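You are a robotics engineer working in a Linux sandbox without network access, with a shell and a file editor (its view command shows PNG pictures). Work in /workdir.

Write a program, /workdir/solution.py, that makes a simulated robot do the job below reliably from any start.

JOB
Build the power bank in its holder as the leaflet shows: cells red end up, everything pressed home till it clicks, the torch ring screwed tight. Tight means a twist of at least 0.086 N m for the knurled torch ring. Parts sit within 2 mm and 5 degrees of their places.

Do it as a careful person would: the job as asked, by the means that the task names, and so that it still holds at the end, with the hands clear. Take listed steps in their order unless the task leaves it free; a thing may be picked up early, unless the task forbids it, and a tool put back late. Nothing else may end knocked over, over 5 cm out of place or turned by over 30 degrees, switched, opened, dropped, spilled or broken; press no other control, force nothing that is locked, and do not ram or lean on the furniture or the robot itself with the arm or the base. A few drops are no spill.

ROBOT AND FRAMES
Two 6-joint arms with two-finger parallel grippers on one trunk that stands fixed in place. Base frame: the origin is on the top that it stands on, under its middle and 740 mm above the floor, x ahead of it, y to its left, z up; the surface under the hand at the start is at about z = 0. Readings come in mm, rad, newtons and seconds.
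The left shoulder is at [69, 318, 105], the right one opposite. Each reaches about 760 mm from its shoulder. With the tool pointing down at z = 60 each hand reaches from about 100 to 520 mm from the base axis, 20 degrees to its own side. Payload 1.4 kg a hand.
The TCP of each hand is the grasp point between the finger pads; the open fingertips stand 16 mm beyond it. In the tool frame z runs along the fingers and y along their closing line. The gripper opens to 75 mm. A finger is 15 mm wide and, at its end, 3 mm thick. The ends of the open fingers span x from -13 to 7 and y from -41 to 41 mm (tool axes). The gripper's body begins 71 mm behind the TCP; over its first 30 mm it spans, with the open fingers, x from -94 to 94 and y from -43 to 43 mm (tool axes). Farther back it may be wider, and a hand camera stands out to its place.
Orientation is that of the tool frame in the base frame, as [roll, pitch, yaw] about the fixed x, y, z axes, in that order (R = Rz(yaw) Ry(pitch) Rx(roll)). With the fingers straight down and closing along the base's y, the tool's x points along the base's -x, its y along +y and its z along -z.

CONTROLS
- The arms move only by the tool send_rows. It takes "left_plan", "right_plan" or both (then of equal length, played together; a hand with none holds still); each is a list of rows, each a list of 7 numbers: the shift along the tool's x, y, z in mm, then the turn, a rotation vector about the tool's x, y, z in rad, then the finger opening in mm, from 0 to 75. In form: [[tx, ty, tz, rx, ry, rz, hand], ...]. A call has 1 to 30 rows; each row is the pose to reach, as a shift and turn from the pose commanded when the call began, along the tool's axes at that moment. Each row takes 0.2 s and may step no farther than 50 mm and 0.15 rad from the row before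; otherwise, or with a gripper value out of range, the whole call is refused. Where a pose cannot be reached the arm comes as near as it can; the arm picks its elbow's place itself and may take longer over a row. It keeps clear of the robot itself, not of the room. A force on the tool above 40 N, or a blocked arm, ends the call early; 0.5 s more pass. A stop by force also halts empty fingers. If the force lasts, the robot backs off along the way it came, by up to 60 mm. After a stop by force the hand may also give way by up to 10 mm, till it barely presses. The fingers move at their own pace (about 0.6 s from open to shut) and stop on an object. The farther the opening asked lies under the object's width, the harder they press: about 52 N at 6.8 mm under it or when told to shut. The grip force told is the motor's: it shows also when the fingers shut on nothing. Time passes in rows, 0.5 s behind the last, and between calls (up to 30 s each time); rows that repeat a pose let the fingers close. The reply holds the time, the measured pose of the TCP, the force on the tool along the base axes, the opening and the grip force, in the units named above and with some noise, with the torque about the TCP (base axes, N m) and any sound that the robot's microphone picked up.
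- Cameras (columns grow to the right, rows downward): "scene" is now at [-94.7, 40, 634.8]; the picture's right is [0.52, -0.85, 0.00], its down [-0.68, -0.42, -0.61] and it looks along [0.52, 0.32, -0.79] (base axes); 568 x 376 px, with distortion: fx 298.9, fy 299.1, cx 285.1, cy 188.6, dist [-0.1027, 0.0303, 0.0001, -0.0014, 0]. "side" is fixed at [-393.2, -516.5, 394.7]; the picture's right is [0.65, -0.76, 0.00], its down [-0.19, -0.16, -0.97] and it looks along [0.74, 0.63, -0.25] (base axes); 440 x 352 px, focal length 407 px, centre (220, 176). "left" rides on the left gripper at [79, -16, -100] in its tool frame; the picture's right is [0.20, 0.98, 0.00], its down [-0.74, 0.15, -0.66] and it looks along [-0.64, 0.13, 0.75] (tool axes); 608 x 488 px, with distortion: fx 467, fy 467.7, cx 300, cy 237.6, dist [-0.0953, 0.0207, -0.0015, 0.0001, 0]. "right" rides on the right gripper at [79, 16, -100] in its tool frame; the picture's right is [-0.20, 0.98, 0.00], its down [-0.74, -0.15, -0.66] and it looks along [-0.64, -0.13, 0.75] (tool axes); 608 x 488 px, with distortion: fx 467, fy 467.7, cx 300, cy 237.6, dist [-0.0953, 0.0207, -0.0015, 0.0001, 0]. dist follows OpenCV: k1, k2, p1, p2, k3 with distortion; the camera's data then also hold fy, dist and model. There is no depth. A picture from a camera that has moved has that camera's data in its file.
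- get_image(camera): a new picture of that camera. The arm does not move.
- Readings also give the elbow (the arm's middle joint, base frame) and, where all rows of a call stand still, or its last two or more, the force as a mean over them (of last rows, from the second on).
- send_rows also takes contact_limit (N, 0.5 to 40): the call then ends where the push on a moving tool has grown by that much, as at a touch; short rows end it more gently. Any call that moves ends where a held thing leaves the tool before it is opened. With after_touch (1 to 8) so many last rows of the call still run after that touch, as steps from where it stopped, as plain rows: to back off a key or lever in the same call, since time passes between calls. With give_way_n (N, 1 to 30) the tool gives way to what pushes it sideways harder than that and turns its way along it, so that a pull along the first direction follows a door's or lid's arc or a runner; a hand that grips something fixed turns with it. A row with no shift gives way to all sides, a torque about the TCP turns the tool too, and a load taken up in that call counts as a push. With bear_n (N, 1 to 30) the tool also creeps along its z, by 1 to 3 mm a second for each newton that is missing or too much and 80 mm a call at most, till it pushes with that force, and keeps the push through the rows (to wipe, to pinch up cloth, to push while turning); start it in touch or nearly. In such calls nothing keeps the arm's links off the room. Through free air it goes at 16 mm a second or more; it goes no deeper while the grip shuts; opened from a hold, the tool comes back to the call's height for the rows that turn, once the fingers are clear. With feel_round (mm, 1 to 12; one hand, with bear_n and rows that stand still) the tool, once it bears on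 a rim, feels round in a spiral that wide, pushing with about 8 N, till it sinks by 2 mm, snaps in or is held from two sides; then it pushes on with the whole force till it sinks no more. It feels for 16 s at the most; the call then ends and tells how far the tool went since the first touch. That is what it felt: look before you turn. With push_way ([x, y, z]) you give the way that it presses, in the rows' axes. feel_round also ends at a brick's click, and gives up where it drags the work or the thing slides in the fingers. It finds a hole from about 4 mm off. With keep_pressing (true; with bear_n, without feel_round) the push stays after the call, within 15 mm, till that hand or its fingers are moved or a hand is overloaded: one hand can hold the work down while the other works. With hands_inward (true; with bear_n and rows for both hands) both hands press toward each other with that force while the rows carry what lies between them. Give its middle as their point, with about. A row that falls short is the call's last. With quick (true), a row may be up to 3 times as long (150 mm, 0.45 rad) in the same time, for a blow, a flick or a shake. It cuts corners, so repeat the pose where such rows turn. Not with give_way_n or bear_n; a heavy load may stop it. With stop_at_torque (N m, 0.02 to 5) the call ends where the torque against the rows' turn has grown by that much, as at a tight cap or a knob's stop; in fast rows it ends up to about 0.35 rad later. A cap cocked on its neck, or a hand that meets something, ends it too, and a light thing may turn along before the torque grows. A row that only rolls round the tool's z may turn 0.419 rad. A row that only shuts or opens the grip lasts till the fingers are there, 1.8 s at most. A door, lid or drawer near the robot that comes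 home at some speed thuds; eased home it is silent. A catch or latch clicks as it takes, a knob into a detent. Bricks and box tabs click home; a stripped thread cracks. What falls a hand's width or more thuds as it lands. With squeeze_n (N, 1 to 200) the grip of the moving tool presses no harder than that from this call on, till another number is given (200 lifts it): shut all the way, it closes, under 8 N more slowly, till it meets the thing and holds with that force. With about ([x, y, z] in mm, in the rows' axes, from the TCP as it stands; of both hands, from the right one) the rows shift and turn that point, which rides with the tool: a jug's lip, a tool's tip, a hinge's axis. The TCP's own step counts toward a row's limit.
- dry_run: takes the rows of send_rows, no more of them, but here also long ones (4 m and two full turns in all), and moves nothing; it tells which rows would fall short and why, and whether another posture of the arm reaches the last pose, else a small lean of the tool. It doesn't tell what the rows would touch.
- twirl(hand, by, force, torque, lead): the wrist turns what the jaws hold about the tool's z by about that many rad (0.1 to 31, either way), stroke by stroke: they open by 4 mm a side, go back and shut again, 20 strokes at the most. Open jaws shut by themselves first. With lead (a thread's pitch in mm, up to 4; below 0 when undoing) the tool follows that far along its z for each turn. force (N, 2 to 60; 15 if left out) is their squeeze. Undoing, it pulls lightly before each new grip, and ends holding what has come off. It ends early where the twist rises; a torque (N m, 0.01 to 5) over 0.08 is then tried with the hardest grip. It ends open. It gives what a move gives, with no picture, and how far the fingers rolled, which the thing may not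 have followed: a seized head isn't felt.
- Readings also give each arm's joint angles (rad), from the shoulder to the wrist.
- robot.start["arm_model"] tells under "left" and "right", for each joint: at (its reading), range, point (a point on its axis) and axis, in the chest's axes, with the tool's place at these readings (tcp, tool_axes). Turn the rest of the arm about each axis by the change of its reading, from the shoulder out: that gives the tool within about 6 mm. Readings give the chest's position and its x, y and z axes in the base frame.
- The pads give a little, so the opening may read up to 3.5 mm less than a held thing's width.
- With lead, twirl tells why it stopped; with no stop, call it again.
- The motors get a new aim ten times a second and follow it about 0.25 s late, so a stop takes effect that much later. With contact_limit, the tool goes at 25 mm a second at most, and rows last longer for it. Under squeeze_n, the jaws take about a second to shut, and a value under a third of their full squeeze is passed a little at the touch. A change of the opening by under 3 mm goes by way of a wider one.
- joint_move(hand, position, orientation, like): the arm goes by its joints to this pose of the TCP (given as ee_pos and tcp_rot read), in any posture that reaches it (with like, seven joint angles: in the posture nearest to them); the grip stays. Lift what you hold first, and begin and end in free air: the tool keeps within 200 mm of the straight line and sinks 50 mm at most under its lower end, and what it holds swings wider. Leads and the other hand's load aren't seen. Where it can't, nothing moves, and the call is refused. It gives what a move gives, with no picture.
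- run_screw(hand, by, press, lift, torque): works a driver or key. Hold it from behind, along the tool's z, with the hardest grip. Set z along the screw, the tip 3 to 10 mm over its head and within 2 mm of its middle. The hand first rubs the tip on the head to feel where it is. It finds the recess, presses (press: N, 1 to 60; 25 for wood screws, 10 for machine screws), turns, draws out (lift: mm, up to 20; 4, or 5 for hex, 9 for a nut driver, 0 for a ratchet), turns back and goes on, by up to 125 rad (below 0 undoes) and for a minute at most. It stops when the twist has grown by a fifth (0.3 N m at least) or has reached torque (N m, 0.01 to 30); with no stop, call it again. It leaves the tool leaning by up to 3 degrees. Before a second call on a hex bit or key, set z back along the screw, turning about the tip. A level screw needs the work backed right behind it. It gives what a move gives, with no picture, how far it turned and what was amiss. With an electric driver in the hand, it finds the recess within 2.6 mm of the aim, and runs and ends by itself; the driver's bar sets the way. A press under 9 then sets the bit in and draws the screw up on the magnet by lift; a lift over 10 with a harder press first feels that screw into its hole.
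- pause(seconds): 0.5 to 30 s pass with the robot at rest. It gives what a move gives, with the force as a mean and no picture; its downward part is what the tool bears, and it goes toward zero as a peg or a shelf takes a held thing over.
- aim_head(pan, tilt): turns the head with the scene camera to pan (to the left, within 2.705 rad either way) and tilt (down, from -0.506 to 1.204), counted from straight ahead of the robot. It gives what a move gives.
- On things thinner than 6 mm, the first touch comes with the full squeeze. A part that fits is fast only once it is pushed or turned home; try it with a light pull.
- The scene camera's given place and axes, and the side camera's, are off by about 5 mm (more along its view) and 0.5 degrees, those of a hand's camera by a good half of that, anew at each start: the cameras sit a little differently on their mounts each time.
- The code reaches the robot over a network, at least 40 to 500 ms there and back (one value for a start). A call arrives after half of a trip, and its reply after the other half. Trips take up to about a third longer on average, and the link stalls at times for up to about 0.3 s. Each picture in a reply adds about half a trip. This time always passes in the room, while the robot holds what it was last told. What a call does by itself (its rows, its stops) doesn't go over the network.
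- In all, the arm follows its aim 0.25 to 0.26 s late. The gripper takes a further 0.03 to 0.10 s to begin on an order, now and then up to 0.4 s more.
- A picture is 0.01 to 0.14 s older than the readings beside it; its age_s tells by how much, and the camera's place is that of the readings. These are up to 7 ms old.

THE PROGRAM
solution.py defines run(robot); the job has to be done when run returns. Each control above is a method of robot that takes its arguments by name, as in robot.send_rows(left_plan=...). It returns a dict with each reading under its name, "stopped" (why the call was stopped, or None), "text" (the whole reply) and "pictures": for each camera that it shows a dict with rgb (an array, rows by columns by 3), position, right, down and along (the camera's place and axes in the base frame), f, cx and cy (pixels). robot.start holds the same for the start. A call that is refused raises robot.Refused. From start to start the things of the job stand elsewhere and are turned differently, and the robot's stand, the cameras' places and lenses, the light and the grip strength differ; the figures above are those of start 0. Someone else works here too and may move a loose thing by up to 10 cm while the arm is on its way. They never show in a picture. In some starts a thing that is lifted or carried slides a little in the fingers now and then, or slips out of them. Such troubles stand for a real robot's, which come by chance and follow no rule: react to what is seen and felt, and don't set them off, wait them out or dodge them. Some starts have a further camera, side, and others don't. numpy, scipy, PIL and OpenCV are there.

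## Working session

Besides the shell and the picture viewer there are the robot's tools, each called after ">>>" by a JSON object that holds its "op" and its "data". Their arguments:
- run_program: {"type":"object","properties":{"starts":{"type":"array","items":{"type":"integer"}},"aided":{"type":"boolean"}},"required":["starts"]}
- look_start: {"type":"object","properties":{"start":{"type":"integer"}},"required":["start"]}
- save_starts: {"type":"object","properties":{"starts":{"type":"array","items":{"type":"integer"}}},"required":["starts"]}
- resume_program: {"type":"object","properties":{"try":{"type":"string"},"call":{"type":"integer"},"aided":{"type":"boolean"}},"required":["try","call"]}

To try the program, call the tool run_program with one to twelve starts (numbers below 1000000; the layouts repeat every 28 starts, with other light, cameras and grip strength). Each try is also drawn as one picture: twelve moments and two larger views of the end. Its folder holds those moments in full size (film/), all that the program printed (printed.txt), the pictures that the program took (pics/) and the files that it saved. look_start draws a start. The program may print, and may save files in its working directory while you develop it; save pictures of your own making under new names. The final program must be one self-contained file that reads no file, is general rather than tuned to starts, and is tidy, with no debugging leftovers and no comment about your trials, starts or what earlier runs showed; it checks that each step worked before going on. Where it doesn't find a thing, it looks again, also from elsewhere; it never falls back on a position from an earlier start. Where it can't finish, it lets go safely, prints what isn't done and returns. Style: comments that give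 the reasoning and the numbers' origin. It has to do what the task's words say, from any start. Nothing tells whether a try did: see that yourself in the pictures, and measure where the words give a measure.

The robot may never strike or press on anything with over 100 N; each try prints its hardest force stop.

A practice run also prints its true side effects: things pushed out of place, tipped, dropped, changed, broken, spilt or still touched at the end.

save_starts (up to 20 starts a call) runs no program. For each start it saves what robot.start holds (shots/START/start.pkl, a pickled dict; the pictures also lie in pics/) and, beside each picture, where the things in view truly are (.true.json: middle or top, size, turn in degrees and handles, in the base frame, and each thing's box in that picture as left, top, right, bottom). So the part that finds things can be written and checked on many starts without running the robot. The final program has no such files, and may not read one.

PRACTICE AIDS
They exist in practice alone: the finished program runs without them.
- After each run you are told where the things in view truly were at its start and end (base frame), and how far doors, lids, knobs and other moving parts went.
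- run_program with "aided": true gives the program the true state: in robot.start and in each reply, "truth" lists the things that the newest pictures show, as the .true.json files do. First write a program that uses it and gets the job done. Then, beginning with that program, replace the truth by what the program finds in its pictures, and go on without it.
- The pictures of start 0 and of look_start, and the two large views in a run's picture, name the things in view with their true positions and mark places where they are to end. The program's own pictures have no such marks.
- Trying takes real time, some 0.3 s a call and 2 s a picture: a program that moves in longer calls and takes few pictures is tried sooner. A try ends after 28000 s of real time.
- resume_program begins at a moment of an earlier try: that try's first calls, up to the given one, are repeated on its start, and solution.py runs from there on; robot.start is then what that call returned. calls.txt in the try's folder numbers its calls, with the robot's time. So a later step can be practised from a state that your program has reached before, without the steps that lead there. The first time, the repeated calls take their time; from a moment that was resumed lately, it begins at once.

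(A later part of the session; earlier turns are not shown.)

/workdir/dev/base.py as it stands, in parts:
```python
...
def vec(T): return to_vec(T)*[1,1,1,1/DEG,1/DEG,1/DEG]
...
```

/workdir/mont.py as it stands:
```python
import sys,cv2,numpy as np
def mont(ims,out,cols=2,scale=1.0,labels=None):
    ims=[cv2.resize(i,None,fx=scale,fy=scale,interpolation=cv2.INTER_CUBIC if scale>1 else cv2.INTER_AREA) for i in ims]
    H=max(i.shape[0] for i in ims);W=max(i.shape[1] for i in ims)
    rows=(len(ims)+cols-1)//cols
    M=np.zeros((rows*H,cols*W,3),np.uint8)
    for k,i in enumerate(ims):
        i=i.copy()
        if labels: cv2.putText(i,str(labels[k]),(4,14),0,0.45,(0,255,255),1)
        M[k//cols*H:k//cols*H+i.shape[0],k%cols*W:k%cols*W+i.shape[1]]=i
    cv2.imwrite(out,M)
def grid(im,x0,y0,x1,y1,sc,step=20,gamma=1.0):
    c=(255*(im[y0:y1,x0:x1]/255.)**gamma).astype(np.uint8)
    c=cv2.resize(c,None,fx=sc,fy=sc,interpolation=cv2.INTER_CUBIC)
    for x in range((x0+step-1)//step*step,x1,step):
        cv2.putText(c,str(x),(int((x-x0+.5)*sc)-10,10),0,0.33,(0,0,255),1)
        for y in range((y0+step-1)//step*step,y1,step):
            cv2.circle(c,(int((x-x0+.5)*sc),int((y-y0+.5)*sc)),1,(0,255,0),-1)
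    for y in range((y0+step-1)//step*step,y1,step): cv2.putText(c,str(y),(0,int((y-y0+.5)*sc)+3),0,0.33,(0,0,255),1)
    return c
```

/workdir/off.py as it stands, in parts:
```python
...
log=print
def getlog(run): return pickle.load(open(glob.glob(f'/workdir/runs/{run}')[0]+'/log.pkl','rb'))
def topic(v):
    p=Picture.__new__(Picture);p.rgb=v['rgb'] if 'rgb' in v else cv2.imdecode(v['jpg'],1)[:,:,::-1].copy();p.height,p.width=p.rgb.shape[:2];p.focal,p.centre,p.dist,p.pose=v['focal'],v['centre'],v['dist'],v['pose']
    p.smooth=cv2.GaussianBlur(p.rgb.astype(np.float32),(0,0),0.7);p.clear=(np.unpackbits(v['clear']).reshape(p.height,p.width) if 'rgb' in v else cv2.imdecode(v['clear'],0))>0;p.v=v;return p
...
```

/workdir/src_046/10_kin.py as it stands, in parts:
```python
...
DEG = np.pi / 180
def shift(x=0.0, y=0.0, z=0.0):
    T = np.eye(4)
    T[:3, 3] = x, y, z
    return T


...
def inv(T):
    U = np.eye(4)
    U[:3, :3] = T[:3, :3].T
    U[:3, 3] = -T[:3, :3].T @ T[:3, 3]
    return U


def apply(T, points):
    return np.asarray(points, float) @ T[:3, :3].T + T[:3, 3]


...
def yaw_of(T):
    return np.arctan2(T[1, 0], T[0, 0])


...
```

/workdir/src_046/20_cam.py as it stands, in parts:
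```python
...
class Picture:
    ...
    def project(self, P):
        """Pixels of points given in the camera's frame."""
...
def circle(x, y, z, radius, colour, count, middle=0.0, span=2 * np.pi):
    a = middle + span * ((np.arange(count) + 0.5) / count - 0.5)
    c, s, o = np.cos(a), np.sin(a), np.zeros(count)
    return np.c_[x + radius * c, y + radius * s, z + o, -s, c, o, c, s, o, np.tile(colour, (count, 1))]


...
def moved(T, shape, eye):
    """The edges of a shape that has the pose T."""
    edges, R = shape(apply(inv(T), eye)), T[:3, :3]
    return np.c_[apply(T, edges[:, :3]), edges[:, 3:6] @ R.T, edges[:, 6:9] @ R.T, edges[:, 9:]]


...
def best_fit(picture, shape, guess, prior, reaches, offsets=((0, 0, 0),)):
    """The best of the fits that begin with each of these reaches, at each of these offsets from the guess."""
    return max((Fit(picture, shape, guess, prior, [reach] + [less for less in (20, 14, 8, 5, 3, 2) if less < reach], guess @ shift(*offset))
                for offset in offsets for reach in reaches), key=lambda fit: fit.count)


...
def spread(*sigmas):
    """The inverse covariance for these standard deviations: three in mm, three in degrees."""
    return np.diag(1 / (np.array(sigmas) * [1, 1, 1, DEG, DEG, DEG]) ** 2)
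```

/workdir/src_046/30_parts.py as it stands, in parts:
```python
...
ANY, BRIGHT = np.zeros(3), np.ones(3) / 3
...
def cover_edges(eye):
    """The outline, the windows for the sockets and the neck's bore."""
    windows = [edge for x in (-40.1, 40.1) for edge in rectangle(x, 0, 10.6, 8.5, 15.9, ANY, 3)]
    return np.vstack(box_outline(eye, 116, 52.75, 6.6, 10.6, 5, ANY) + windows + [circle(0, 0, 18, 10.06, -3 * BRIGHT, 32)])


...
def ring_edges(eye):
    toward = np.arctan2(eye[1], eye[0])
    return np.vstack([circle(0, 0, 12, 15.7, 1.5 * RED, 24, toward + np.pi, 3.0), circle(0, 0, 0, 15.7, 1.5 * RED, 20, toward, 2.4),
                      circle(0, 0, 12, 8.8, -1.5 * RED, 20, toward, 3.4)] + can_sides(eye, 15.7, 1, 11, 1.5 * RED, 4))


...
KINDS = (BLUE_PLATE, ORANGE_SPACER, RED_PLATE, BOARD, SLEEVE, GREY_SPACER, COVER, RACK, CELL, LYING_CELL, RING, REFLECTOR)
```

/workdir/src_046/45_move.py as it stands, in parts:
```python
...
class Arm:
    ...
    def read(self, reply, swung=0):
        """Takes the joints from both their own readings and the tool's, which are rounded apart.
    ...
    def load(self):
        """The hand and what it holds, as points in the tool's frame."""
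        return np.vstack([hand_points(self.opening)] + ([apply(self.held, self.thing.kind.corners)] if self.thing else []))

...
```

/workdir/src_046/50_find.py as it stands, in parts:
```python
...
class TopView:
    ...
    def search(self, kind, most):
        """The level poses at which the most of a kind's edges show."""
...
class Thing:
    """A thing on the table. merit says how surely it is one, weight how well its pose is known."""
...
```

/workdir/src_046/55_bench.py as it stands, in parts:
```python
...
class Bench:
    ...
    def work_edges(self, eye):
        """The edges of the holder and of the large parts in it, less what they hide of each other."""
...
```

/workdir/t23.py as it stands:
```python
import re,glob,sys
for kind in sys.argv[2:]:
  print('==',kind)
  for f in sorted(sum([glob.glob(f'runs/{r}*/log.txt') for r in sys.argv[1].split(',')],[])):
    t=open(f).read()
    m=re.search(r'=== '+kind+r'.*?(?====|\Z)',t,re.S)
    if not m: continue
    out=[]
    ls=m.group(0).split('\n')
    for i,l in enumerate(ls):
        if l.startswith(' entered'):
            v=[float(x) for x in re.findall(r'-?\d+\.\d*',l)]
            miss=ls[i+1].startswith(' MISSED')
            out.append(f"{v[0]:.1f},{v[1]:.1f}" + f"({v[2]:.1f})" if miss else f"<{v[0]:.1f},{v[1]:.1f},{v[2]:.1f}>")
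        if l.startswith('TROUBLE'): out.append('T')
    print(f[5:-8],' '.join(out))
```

```bash
cd /workdir && cat > t31.py <<'E'
from off import *
ims=[]
for run,k in [('046_start96',2),('046_start96',20),('044_start67',2),('046_start88',1),('046_start84',1),('045_start79',3)]:
    L,V=getlog(run)
    idx=[i for i,v in enumerate(V[:-1]) if v['tag'].startswith('torch') and V[i+1]['tag']=='fix' and V[i+1]['n']==v['n']]
    i=idx[k];p=topic(V[i]);R=V[i]['fit'];H=V[i+1]['fit']
    sc=4;im=cv2.resize(p.rgb[:,:,::-1],None,fx=sc,fy=sc,interpolation=cv2.INTER_CUBIC);im=cv2.convertScaleAbs(im,alpha=1.7)
    C=H@shift(z=88)
    for pts,col in ((apply(R,ring_edges(inv(R)[:3,3])[:,:3]),(0,255,255)),(apply(C,cover_edges(inv(C)[:3,3])[:-32,:3]),(0,255,0)),(apply(C,circle(0,0,10.6,12.5,ANY,40)[:,:3]),(255,255,0))):
        for u in p.project(pts): cv2.circle(im,tuple(((u+.5)*sc).astype(int).tolist()),1,col,-1)
    c=p.project(apply(R,[(0,0,0)]))[0]
    ims.append(cv2.getRectSubPix(im,(660,660),(float(c[0]*sc),float(c[1]*sc)))[::-1,::-1])
    print(run,vec(inv(H)@R))
cv2.imwrite('v/a.png',np.vstack([np.hstack(ims[:3]),np.hstack(ims[3:])]))
E
python t31.py; python t23.py 046_start96 torch;  sed -n '/=== torch/,$p' runs/046_start96/log.txt | grep -B12 -m1 "measure torch"
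```

```text
046_start96 [  -0.88    0.45  111.78   -0.15   -1.47 -150.24]
046_start96 [  -0.53   -0.94  111.6    -0.08   -1.65 -150.02]
044_start67 [   0.08    0.16  111.4     0.17   -2.11 -150.35]
046_start88 [  0.38   0.4  112.25  -0.66  -1.12 -89.93]
046_start84 [  -0.88    0.41  112.46   -0.12   -1.7  -119.85]
045_start79 [ -0.03   0.98 109.75  -0.25  -0.07   0.3 ]
== torch
046_start96 -0.4,-0.3(1.1) 0.1,-0.0(0.7) -0.9,-0.2(1.2) -0.1,0.0(0.8) 0.2,-0.5(0.8) -0.0,-0.4(1.0) 0.0,-0.7(1.2) -0.1,-0.2(0.9) 0.3,-0.6(1.0) -0.9,0.2(0.8) 0.6,0.2(1.0) -1.5,0.3(1.2) T -0.7,-0.4(1.2) -0.8,-0.3(1.0) -0.0,-0.8(0.6) -0.8,-0.8(0.9) -0.4,-0.4(1.2) 0.3,-0.3(0.6) -0.3,-0.8(0.9) 0.0,0.3(0.9) 0.9,0.2(1.0) -1.3,0.1(0.8) -0.2,-0.4(1.2) 0.0,-0.2(1.3) T -0.2,-0.3(1.3) 0.1,-0.3(1.0) -0.7,-0.5(1.1) -0.1,-0.8(1.5) -0.1,-0.2(1.4) -0.2,-0.7(1.4) -0.6,-0.4(1.3) 0.2,-0.0(1.5) -0.0,0.1(1.1) 0.2,-0.2(1.2) -1.9,0.2(1.0) 0.7,0.1(1.2) T 0.1,-0.6(0.7) -0.6,-1.0(0.8) -0.5,-1.1(1.2) <-0.5,-0.9,-2.0>
 entered [-0.56 -0.96  0.76 -0.12  0.41 -0.08] False
 MISSED
 held 0.91 52 [-0.06  0.02  0.1   0.11  0.01  0.  ] 30.9
 fix 0.71 92 [-0.9  -0.06 -0.21 -0.02  0.13 -0.21] sd [0.09 0.1  0.12]
 lined 4 [ 0.12  0.53 -0.17]
 entered [-0.46 -1.11  1.24  0.1  -0.35  0.26] False
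 MISSED
 held 0.95 55 [ 0.05 -0.02 -0.11 -0.17  0.18 -0.  ] 30.9
 fix 0.72 88 [ 0.16  0.45 -0.08  0.06  0.05  0.08] sd [0.08 0.1  0.12]
 lined 2 [ 0.42  0.22 -0.18]
 entered [-0.48 -0.89 -2.03 -0.81  0.51  0.2 ] False
 fix 0.95 82 [ 0.47 -0.11  0.25 -0.25  0.18  0.03] sd [0.27 0.1  0.2 ]
 measure torch ring 0.89 [ 0.62 -0.31 -0.23  0.55  1.17  0.01] []
```

View /workdir/v/a.png

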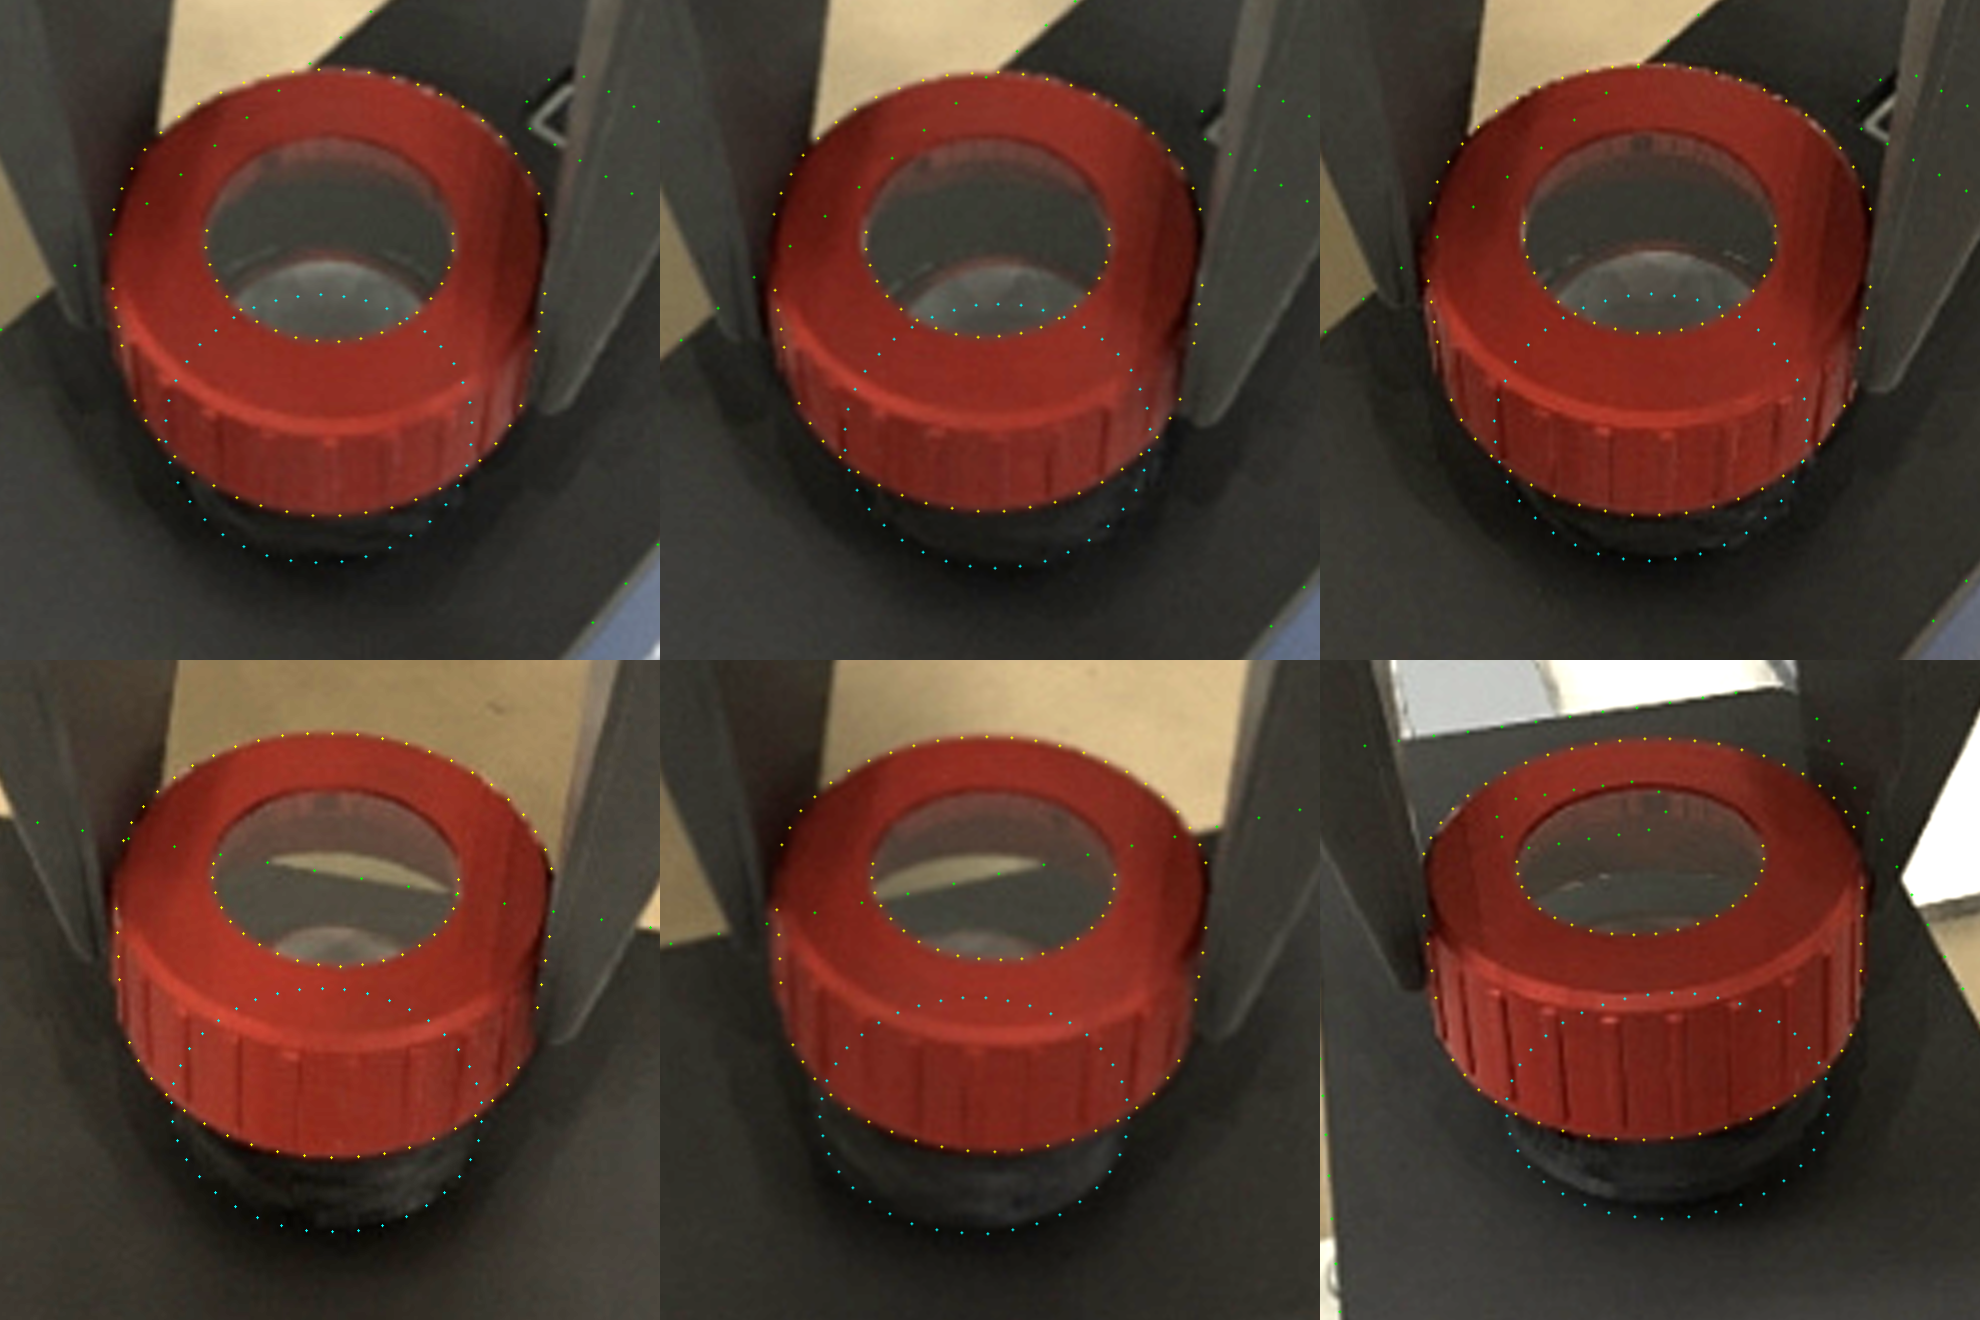

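```bash
cd /workdir && cat > t31.py <<'E'
from off import *
import re
for d in sorted(glob.glob('runs/04[456]*')):
    run=d[5:];t=open(d+'/log.txt').read()
    m=re.search(r'=== torch.*',t,re.S)
    if not m: continue
    L,V=getlog(run)
    idx=[i for i,v in enumerate(V[:-1]) if v['tag'].startswith('torch') and V[i+1]['tag']=='fix' and V[i+1]['n']==v['n']]
    i=idx[-1];p=topic(V[i+1]);R=V[i]['fit'];H=V[i+1]['fit']
    b=Bench.__new__(Bench);b.built=[Thing({k.name:k for k in KINDS}[n],T) for n,T in V[i+1]['built']]
    def top(eye):
        e=b.work_edges(eye);return e[e[:,2]>90]
    C=shift(z=100);
    f=best_fit(p,lambda eye:moved(inv(C),top,eye),H@C,spread(2,2,0.3,0.3,0.3,1),(4,))
    d=inv(R)[:3,:3]@(f.pose-H@C)[:3,3]
    ok=re.findall(r' entered (\[.*?\]).*\n(?! MISSED)',m.group(0))[-1]
    print(run,V[i]['hand'][0],'miss',m.group(0).count('MISSED'),'yaw',round(yaw_of(inv(H)@R)/DEG),'pitch',round(vec(R)[4]),'cover-only shift',d,f.count,round(f.share,2),np.sqrt(np.diag(np.linalg.inv(f.info+spread(2,2,0.3,0.3,0.3,1))))[:2],ok[:19])
E
python t31.py
```

```text
044_start57 r miss 7 yaw -60 pitch -85 cover-only shift [-0.04  0.02  0.03] 83 0.99 [0.05 0.08] [-0.7  -0.4  -2.54 
044_start67 l miss 15 yaw -150 pitch -115 cover-only shift [-0.03 -0.    0.13] 57 0.9 [0.05 0.05] [-0.27  0.41 -2.48 
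044_start70 l miss 2 yaw -120 pitch -108 cover-only shift [-0.01  0.    0.02] 74 0.91 [0.05 0.07] [ 0.57  0.31 -3.3  
044_start73 l miss 0 yaw -90 pitch -108 cover-only shift [ 0.03  0.04 -0.01] 83 0.97 [0.06 0.06] [-0.75  0.89 -3.1  
044_start74 r miss 0 yaw -60 pitch -85 cover-only shift [-0.03  0.02  0.02] 80 0.94 [0.05 0.08] [-0.14  0.09 -2.1  
044_start76 r miss 9 yaw 60 pitch -91 cover-only shift [ 0.04  0.02 -0.01] 55 0.79 [0.04 0.07] [-1.22 -1.16 -2.27 
044_start77 l miss 0 yaw -180 pitch -115 cover-only shift [-0.02 -0.06  0.23] 58 0.97 [0.08 0.05] [-0.64  0.85 -3.39 
044_start83 r miss 0 yaw -60 pitch -84 cover-only shift [-0.06  0.01  0.03] 83 0.98 [0.05 0.09] [-0.07 -0.31 -1.66 
045_start23 r miss 1 yaw 0 pitch -78 cover-only shift [-0.08  0.02 -0.02] 44 0.98 [0.13 0.04] [ 0.95 -0.37 -2.09 
045_start58 l miss 0 yaw -150 pitch -115 cover-only shift [ 0.03  0.14 -0.1 ] 53 0.8 [0.05 0.07] [ 0.06 -0.36 -2.2  
045_start64 l miss 9 yaw -150 pitch -115 cover-only shift [ 0.02  0.02 -0.  ] 55 0.86 [0.06 0.06] [-0.06 -0.98 -2.04 
045_start76 r miss 12 yaw -60 pitch -85 cover-only shift [-0.04 -0.   -0.01] 84 1.0 [0.05 0.08] [-0.95 -0.   -2.67 
045_start79 l miss 14 yaw -150 pitch -101 cover-only shift [-0.01 -0.03  0.  ] 57 0.92 [0.13 0.1 ] [-1.82 -0.45 -2.29 
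046_start100 l miss 0 yaw -90 pitch -115 cover-only shift [ 0.09  0.1  -0.14] 78 0.91 [0.07 0.06] [-0.32 -0.23 -2.96 
046_start84 l miss 0 yaw -120 pitch -108 cover-only shift [-0.05 -0.03  0.05] 76 0.9 [0.06 0.09] [-0.22 -1.13 -3.09 
046_start87 l miss 0 yaw 30 pitch -122 cover-only shift [ 0.06  0.15 -0.44] 57 0.86 [0.05 0.06] [-0.59 -0.89 -1.66 
046_start88 l miss 0 yaw -90 pitch -108 cover-only shift [-0.05 -0.04  0.03] 77 0.89 [0.07 0.07] [ 0.49 -0.34 -3.26 
046_start89 l miss 0 yaw 179 pitch -122 cover-only shift [-0.02 -0.05  0.02] 64 0.94 [0.06 0.05] [-0.56  2.13 -3.29 
046_start90 r miss 0 yaw -60 pitch -85 cover-only shift [-0.05 -0.01  0.01] 78 0.93 [0.06 0.08] [ 0.14  0.32 -2.41 
046_start91 l miss 0 yaw -120 pitch -108 cover-only shift [-0.03  0.    0.04] 80 0.95 [0.06 0.08] [-0.17 -0.94 -2.97 
046_start93 l miss 0 yaw -120 pitch -108 cover-only shift [-0.07 -0.1   0.1 ] 76 0.9 [0.06 0.08] [-0.9   0.48 -2.82 
046_start96 l miss 39 yaw -150 pitch -115 cover-only shift [-0.01 -0.    0.08] 54 0.9 [0.05 0.06] [-0.48 -0.89 -2.03 
046_start99 l miss 0 yaw -60 pitch -108 cover-only shift [ 0.03  0.01 -0.05] 68 0.93 [0.05 0.08] [-0.32 -0.1  -2.66 
```

```bash
cd /workdir && cat dev/top.py dev/near.py; sed -n 1,45p src/55_bench.py; sed -n 250,277p src/55_bench.py; grep -n "BODY\|hand_points" src/*.py | cut -c1-170; grep -c snap runs/046*/log.txt | tr '\n' ' '; sed -n '/=== sleeve/,/=== cover/p' runs/04[456]*/log.txt | grep -B1 -A1 "snap" | grep -v "lined\|^--" | cut -c1-34 | tr -s ' ' | tr '\n' ' '
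```

```text
def main(robot):
    global STEPS
    STEPS=STEPS[-4:];Job(robot).work()
CAP=480
def main(robot):
    j=Job(robot);j.find_holder();j.take_stock();pickle.dump((j.holder, [(t.kind.name, t.pose) for t in j.things]), open('things.pkl', 'wb'))
    G=lambda s:[j.holder@p for p in j.turnings(s.kind,[shift(z=s.entries[0])])]
    def attempt(name,f,*a):
        log('===',name,'t',max(a.reply['clock'] for a in j.arms),'call',robot.n)
        try: j.persist(f,*a)
        except (Trouble,robot.Refused): log('TROUBLE: GAVE UP');j.recover()
    def cycle(s): j.fetch(s.kind,G(s));j.recover()
    def drop(s):
        arm=j.fetch(s.kind,G(s)).arm;T=arm.pose@arm.held;way=T[:3,1]*np.sign(T[:3,1]@(blue-T[:3,3]))
        arm.follow([arm.leaning(shift(*22*way)@shift(z=-10)@arm.pose)],0.3);log('DROP');arm.grip(arm.girth+6);arm.grip(0);j.recover()
    blue=j.known(BLUE_PLATE)[0].pose[:3,3];refl=j.known(REFLECTOR)[0]
    if refl.pose[1,3]<325:
        attempt('board',j.shift_aside,j.known(BOARD)[0],None)
        if not np.allclose(robot.start['left_ee_pos'],POS13,atol=0.5): attempt('look',j.inspect,refl,j.arms[0],0.6);attempt('rake',j.rake,refl)
        attempt('refl',cycle,STEPS[-2])
    else:
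        attempt('refl',cycle,STEPS[-2])
    attempt('red drop',drop,STEPS[-6]);attempt('red',cycle,STEPS[-6])
POS13= [398.7, 294.8, 114.4]


# ----------------------------------------------------------------------------
# The work bench: where the holder and the parts are.
# ----------------------------------------------------------------------------
# The robot's fixed parts as boxes (pose and size; round if as long as wide): the head's post, which leans back, and the arms' pedestals.
ROBOT = [(shift(5, 0), (115, 115, 50)), (shift(10, 0) @ turn(1, -0.2), (70, 70, 700)),
         *[(shift(*base[:2]), (90, 90, 85)) for base in ARM_BASE.values()]]


class Bench:
    # The hand's views of the holder for calibrating: the tool's yaw, outward lean and sideways lean (degrees)
    # and the camera's distance. They turn each wrist joint both ways and keep the fingers above the parts.
    VANTAGES = ((-90, 0, 0, 250), (-50, 15, 10, 260), (0, 0, -15, 240), (0, 5, 10, 270), (50, -12, 0, 225),
                (100, 10, 10, 240), (80, 0, 0, 225))

    def __init__(self, robot):
        self.robot = robot
        self.arms = [Arm(robot, hand) for hand in ARM_BASE]
        self.lenses = {}  # a picture of each hand, to tell what it would see from elsewhere
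        self.calibration = None
        self.busy = None  # the arm that is not parked
        self.seen = []  # what was taken for a loose part or a rack
        self.lost = set()  # the kinds of which one fell or vanished
        self.tray = []  # its floor and its blocks, as boxes
        self.built = []  # the parts in the holder, with their poses in its frame

    @property
    def holder(self):
        return self.calibration.holder

    @property
    def things(self):
        return [thing for kind in KINDS for thing in self.known(kind)]

    @property
    def stack(self):
        """The height of the work in the holder, with 7 mm for the pins, sockets or neck on its top part."""
        return max([19.0] + [thing.pose[2, 3] + thing.kind.size[2] + 7 for thing in self.built])

    @property
    def ceiling(self):
        """The height above which the hand and its load may cross: the tallest part, the sleeve, stands 80 high."""
        return max(95.0, self.stack + 12)

        Within a round only sure ones count: the best false sightings reach a merit of 0.8."""
        def enough(least):
            return all(len(self.known(kind, least)) >= count for kind, count in counts.items()) or self.known(LYING_CELL, least)

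        for views in self.overviews(points, self.arms, rounds) if len(points) and not enough(0) else ():
            for view in itertools.takewhile(lambda view: not enough(0.8), views):
                picture = self.visit(*view)
                if picture:
                    self.note(picture)
                    keep(view[0], picture, "survey")  #D
            log(" surveyed", [len(self.known(kind)) for kind in counts])  #D
            if enough(0):
                break

    def take_stock(self):
        self.survey(self.zone(), 2, {kind: kind.count for kind in KINDS})
        # The tray's three blocks stand in a row, 74 mm apart, with the contact plates on the first two.
        for blue, red in itertools.product(self.known(BLUE_PLATE), self.known(RED_PLATE)):
            if abs(apart(blue.pose, red.pose) - 74) < 12:
                tray = flat(*red.pose[:2, 3], 0, yaw_of(blue.pose) + wrap(yaw_of(red.pose) - yaw_of(blue.pose), np.pi) / 2)
                self.tray = [(tray, (140, 214, 3))] + [(tray @ shift(0, y), (44, 24, 12)) for y in (-74, 0, 74)]

    def search(self, kind, near):
        """Looks for a thing that is missing: first round the place where it last was, then everywhere."""
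        zone = self.zone()
        self.survey(zone[np.linalg.norm((zone - near[:3, 3])[:, :2], axis=1) < 125], 2, {kind: 1})
        self.survey(zone, 3, {kind: 1})

src/45_move.py:10:BODY = np.array([(x, y, z) for y in range(-44, 45, 11) for x, z in [(x, -71) for x in range(-94, 17, 11)]
src/45_move.py:16:def hand_points(opening):
src/45_move.py:21:    return np.vstack([BODY, points, points * (1, -1, 1)])
src/45_move.py:78:        return np.vstack([hand_points(self.opening)] + ([apply(self.held, self.thing.kind.corners)] if self.thing else []))
src/55_bench.py:117:                self.view_holder(arm, arm.aloft(arm.leaning(T), self.ceiling, hand_points(OPEN)))
src/55_bench.py:153:            if (roll or swing > 60) and self.clearance(apply(arm.model.tool(q), BODY), self.fixtures()) > 45:
src/60_plan.py:46:        if Bench.clearance(apply(hold, BODY), [(np.eye(4), kind.size)]) > 6:
src/60_plan.py:60:    return max(0.0, nearest + 25 - reach) ** 2 / 200 + max(0.0, 70 - Bench.clearance(apply(T, BODY), ROBOT[:2])) ** 2 / 400
src/60_plan.py:66:    if room < 0.05 or arm.room(shift(*8 * arm.outward(T)[0]) @ shift(z=15) @ T) < 0 or apply(T, BODY)[:, 2].min() < 8:
src/60_plan.py:76:            gap = self.clearance(apply(goal @ hold, hand_points(width + 22)), boxes)
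src/60_plan.py:101:                    gap = min(self.clearance(apply(spare @ U, hand_points(opening)), boxes) for U in [T, *descent])
src/60_plan.py:136:        (pose, size), lens, hand = box, self.lenses[arm], hand_points(OPEN)
src/60_plan.py:150:            if self.clearance(apply(T, BODY), self.fixtures()) > 5:
src/60_plan.py:366:        hand, boxes, plans = hand_points(0), self.obstacles(thing, ignored), []
runs/046_start100/log.txt:15 runs/046_start84/log.txt:15 runs/046_start87/log.txt:16 runs/046_start88/log.txt:15 runs/046_start89/log.txt:15 runs/046_start90/log.txt:15 runs/046_start91/log.txt:15 runs/046_start93/log.txt:15 runs/046_start94/log.txt:12 runs/046_start96/log.txt:15 runs/046_start97/log.txt:15 runs/046_start99/log.txt:15  entered [ 2.02 -0.92 -2.75 0.23   # 752 send_rows {'heard': 'snap  pushed 14 [ 1.34 -0.94 0.13 -0.0  entered [ 1.81 -0.43 -3.9 0.69   # 817 send_rows {'heard': 'snap  pushed 14 [ 1.71 -0.38 -0.41 0.6  entered [ 0.48 -0.26 -3.64 0.42   # 688 send_rows {'heard': 'snap  pushed 14 [ 0.76 -0.78 -0.16 0.2  entered [ 0.07 -0.03 -3.23 -0.29   # 541 send_rows {'heard': 'snap  pushed 14 [-0.51 0.39 0.6 -0.1  # 1149 send_rows {'heard': 'sna  entered [ 1.7 2.55 0.6 0.38   # 1150 send_rows {'heard': 'sna  pushed 14 [ 1.63 -0.48 -0.93 -0.3  entered [-0.29 -0.51 -4.2 0.07   # 759 send_rows {'heard': 'snap  pushed 14 [ 0.48 -0.69 -0.89 0.1  entered [ 0.63 -0.51 -4.2 0.55   # 554 send_rows {'heard': 'snap  pushed 14 [ 1.04 -1.5 -0.6 0.3  entered [ 0.13 -1.26 -3.24 0.08   # 592 send_rows {'heard': 'snap  pushed 14 [ 0.17 -1.23 0.11 0.0  entered [ 1.18 0.13 -4.12 0.58   # 458 send_rows {'heard': 'snap  pushed 14 [ 0.97 -1.46 -0.08 0.3  entered [-0.17 0.45 -3.8 0.7   # 629 send_rows {'heard': 'snap  pushed 14 [-0.36 -0.06 -0. 0.5  entered [-0.39 1.25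 -3.03 0.7   # 554 send_rows {'heard': 'snap  pushed 14 [-0.38 0.75 0.27 0.5  entered [ 0.25 -1.21 -3.42 -0.08   # 445 send_rows {'heard': 'snap  pushed 14 [-0.04 -0.76 0.11 -0.0  entered [ 1.19 -0.38 -2.75 -0.16   # 422 send_rows {'heard': 'snap  pushed 14 [ 2.1 -0.4 -0.22 0.0  entered [-0.1 0.63 -3.71 1.42   # 631 send_rows {'heard': 'snap  pushed 14 [ 0.04 -0.28 0.64 1.2  entered [ 0.03 -0.27 -3.08 0.48   # 595 send_rows {'heard': 'snap  pushed 14 [-0.16 -0.16 0.79 0.3  entered [-0.15 0.63 -3.42 0.88   # 579 send_rows {'heard': 'snap  pushed 14 [-0.3 0.65 0.29 0.7  entered [-0.49 0.84 -3.28 0.54   # 573 send_rows {'heard': 'snap  pushed 14 [-1.19 0.6 0.23 0.3  entered [ 1.87 0.79 -3.73 0.46   # 580 send_rows {'heard': 'snap  pushed 14 [ 1.41 0.7 -0.12 0.4  # 576 send_rows {'heard': 'snap  entered [ 1.03 -0.79 -4.29 0.05   entered [ 0.74 0.67 -4.82 1.17   # 564 send_rows {'heard': 'snap  pushed 14 [-0.06 -0.35 -1.55 0.9  entered [-0.05 0.06 -3.53 0.71   # 600 send_rows {'heard': 'snap  pushed 14 [-0.23 -0.72 -0.17 0.4  entered [ 1.36 1.09 -3.43 0.91   # 582 send_rows {'heard': 'snap  pushed 14 [ 1.32 1.08 -0.26 0.9  entered [ 0.01 -0.22 -3.3 -0.78   # 611 send_rows {'heard': 'snap  pushed 14 [-0.02 -0.06 0.38 -0.7  entered [ 0.64 0.59 -3.45 -0.29   # 639 send_rows {'heard': 'snap  pushed 14 [ 0.2 1. 0.28 -0.0 
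```

```bash
cd /workdir && cat > t31.py <<'E'
from off import *
import json
for run in ['046_start94','046_start87','046_start84']:
    L,V=getlog(run);print(run)
    for l in L:
        if 'follow' in l[3] and l[3]['follow'][5]:
            f=l[3]['follow']
            if f[2][0]==0 and f[2][2]==0 and abs(f[0]-f[1])[2]>0.25*DEG and not (run[-2:]=='94' and l[0]>480): print(l[0],'asked',f[2][1:]/DEG,'off',(f[1]-f[0])[1:5]/DEG,'lead',f[3][1:4]/DEG,'q',(f[1][1:4]/DEG).round(),l[3]['left_ee_pos'][2])
for n in range(28):
    o={}
    for f in glob.glob(f'shots/{n}/pics/*.true.json'):
        d=json.load(open(f));d=d if isinstance(d,list) else d.get('things',d)
        for t in d:
            c=t.get('centre');r=min(np.hypot(c[0]-60,c[1]-s) for s in (300,-300)) if c else 999
            if r<135: o[(t['name'][:14],round(r))]=1
    print(n,list(o))
E
python t31.py
```

```text
046_start94
472 asked [-0.15  0.    0.    0.    0.  ] off [ 0.13 -0.51  0.43 -0.02] lead [-1.2   0.07 -0.08] q [ 43. -24. -26.] 30.8
476 asked [0.13 0.   0.   0.   0.  ] off [-0.1  -0.39  0.4   0.11] lead [ 0.44  0.08 -0.08] q [ 43. -24. -25.] 32.0
046_start87
434 asked [ 0.    0.   -0.46  0.29  0.  ] off [ 0.08 -0.42  0.04 -0.23] lead [ 0.16 -0.13 -0.7 ] q [ 38. -12. -21.] 20.9
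435 asked [0.   0.   0.36 0.   0.  ] off [ 0.03 -0.26  0.14  0.11] lead [ 0.16 -0.13  0.44] q [ 38. -12. -21.] 22.0
436 asked [0.53 0.   0.   0.   0.  ] off [ 0.24 -0.45  0.14 -0.2 ] lead [ 0.97 -0.13 -0.17] q [ 39. -13. -21.] 18.7
437 asked [0.   0.   0.39 0.32 0.  ] off [ 0.09 -0.27  0.62 -0.01] lead [ 0.11 -0.12  0.37] q [ 39. -13. -20.] 20.3
438 asked [ 0.    0.   -0.37  0.    0.  ] off [ 0.04 -0.39 -0.   -0.11] lead [ 0.11 -0.12 -0.72] q [ 39. -13. -20.] 20.9
439 asked [0.   0.   0.37 0.   0.  ] off [ 0.03 -0.38  0.24  0.03] lead [ 0.11 -0.12  0.14] q [ 39. -14. -20.] 22.5
440 asked [0.56 0.   0.   0.   0.  ] off [ 0.09 -0.26 -0.15  0.05] lead [ 0.9  -0.12 -0.33] q [ 40. -14. -20.] 19.3
441 asked [0.  0.  0.5 0.  0. ] off [ 0.1  -0.59  0.48 -0.04] lead [ 0.1  -0.12  0.07] q [ 40. -15. -19.] 21.5
442 asked [0.35 0.   0.   0.   0.  ] off [ 0.26 -0.36  0.11  0.01] lead [ 0.87 -0.12 -0.39] q [ 40. -15. -19.] 18.8
626 asked [0.2 0.  0.  0.  0. ] off [ 0.21 -0.35  0.35 -0.02] lead [ 0.56  0.3  -0.26] q [ 44. -23. -21.] 19.9
046_start84
417 asked [ 0.    0.   -0.27 -0.55  0.  ] off [ 0.01  0.31 -0.62  0.05] lead [ 0.   -0.08 -0.74] q [ 30. -12. -18.] 73.9
552 asked [ 0.    0.   -0.3   0.31  0.  ] off [ 0.    0.39  0.02 -0.08] lead [-0.07 -0.28 -0.44] q [ 51. -42. -19.] 50.1
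645 asked [0.19 0.   0.   0.   0.  ] off [ 0.14 -0.7   0.47  0.01] lead [ 0.81 -0.27  0.1 ] q [ 56. -43. -15.] 24.9
646 asked [0.   0.   0.41 0.   0.  ] off [ 0.22 -1.05  0.92  0.01] lead [ 0.21 -0.27  0.7 ] q [ 57. -44. -13.] 27.6
647 asked [0.57 0.   0.   0.   0.  ] off [ 0.47 -1.36  0.78 -0.03] lead [ 0.76 -0.27 -0.03] q [ 58. -45. -13.] 25.0
648 asked [0.25 0.   0.   0.   0.  ] off [ 0.11 -0.8   0.37  0.07] lead [ 0.63 -0.27 -0.03] q [ 58. -46. -12.] 25.5
650 asked [0.27 0.   0.   0.   0.  ] off [-0.09 -0.45  0.27  0.06] lead [ 0.6  -0.27 -0.05] q [ 58. -46. -12.] 25.6
0 [('grey cell spac', 133)]
1 [('lithium cell', 131), ('lithium cell', 118)]
2 [('lithium cell', 128)]
3 []
4 []
5 [('lithium cell', 86)]
6 [('lithium cell', 116)]
7 [('lithium cell', 131)]
8 []
9 []
10 [('torch reflecto', 110)]
11 []
12 []
13 [('torch reflecto', 81)]
14 []
15 [('torch reflecto', 94)]
16 [('lithium cell', 108)]
17 [('torch reflecto', 125)]
18 []
19 []
20 [('lithium cell', 130)]
21 []
22 [('torch reflecto', 118)]
23 []
24 [('torch reflecto', 117), ('lithium cell', 114)]
25 []
26 [('lithium cell', 118)]
27 [('torch reflecto', 104)]
```

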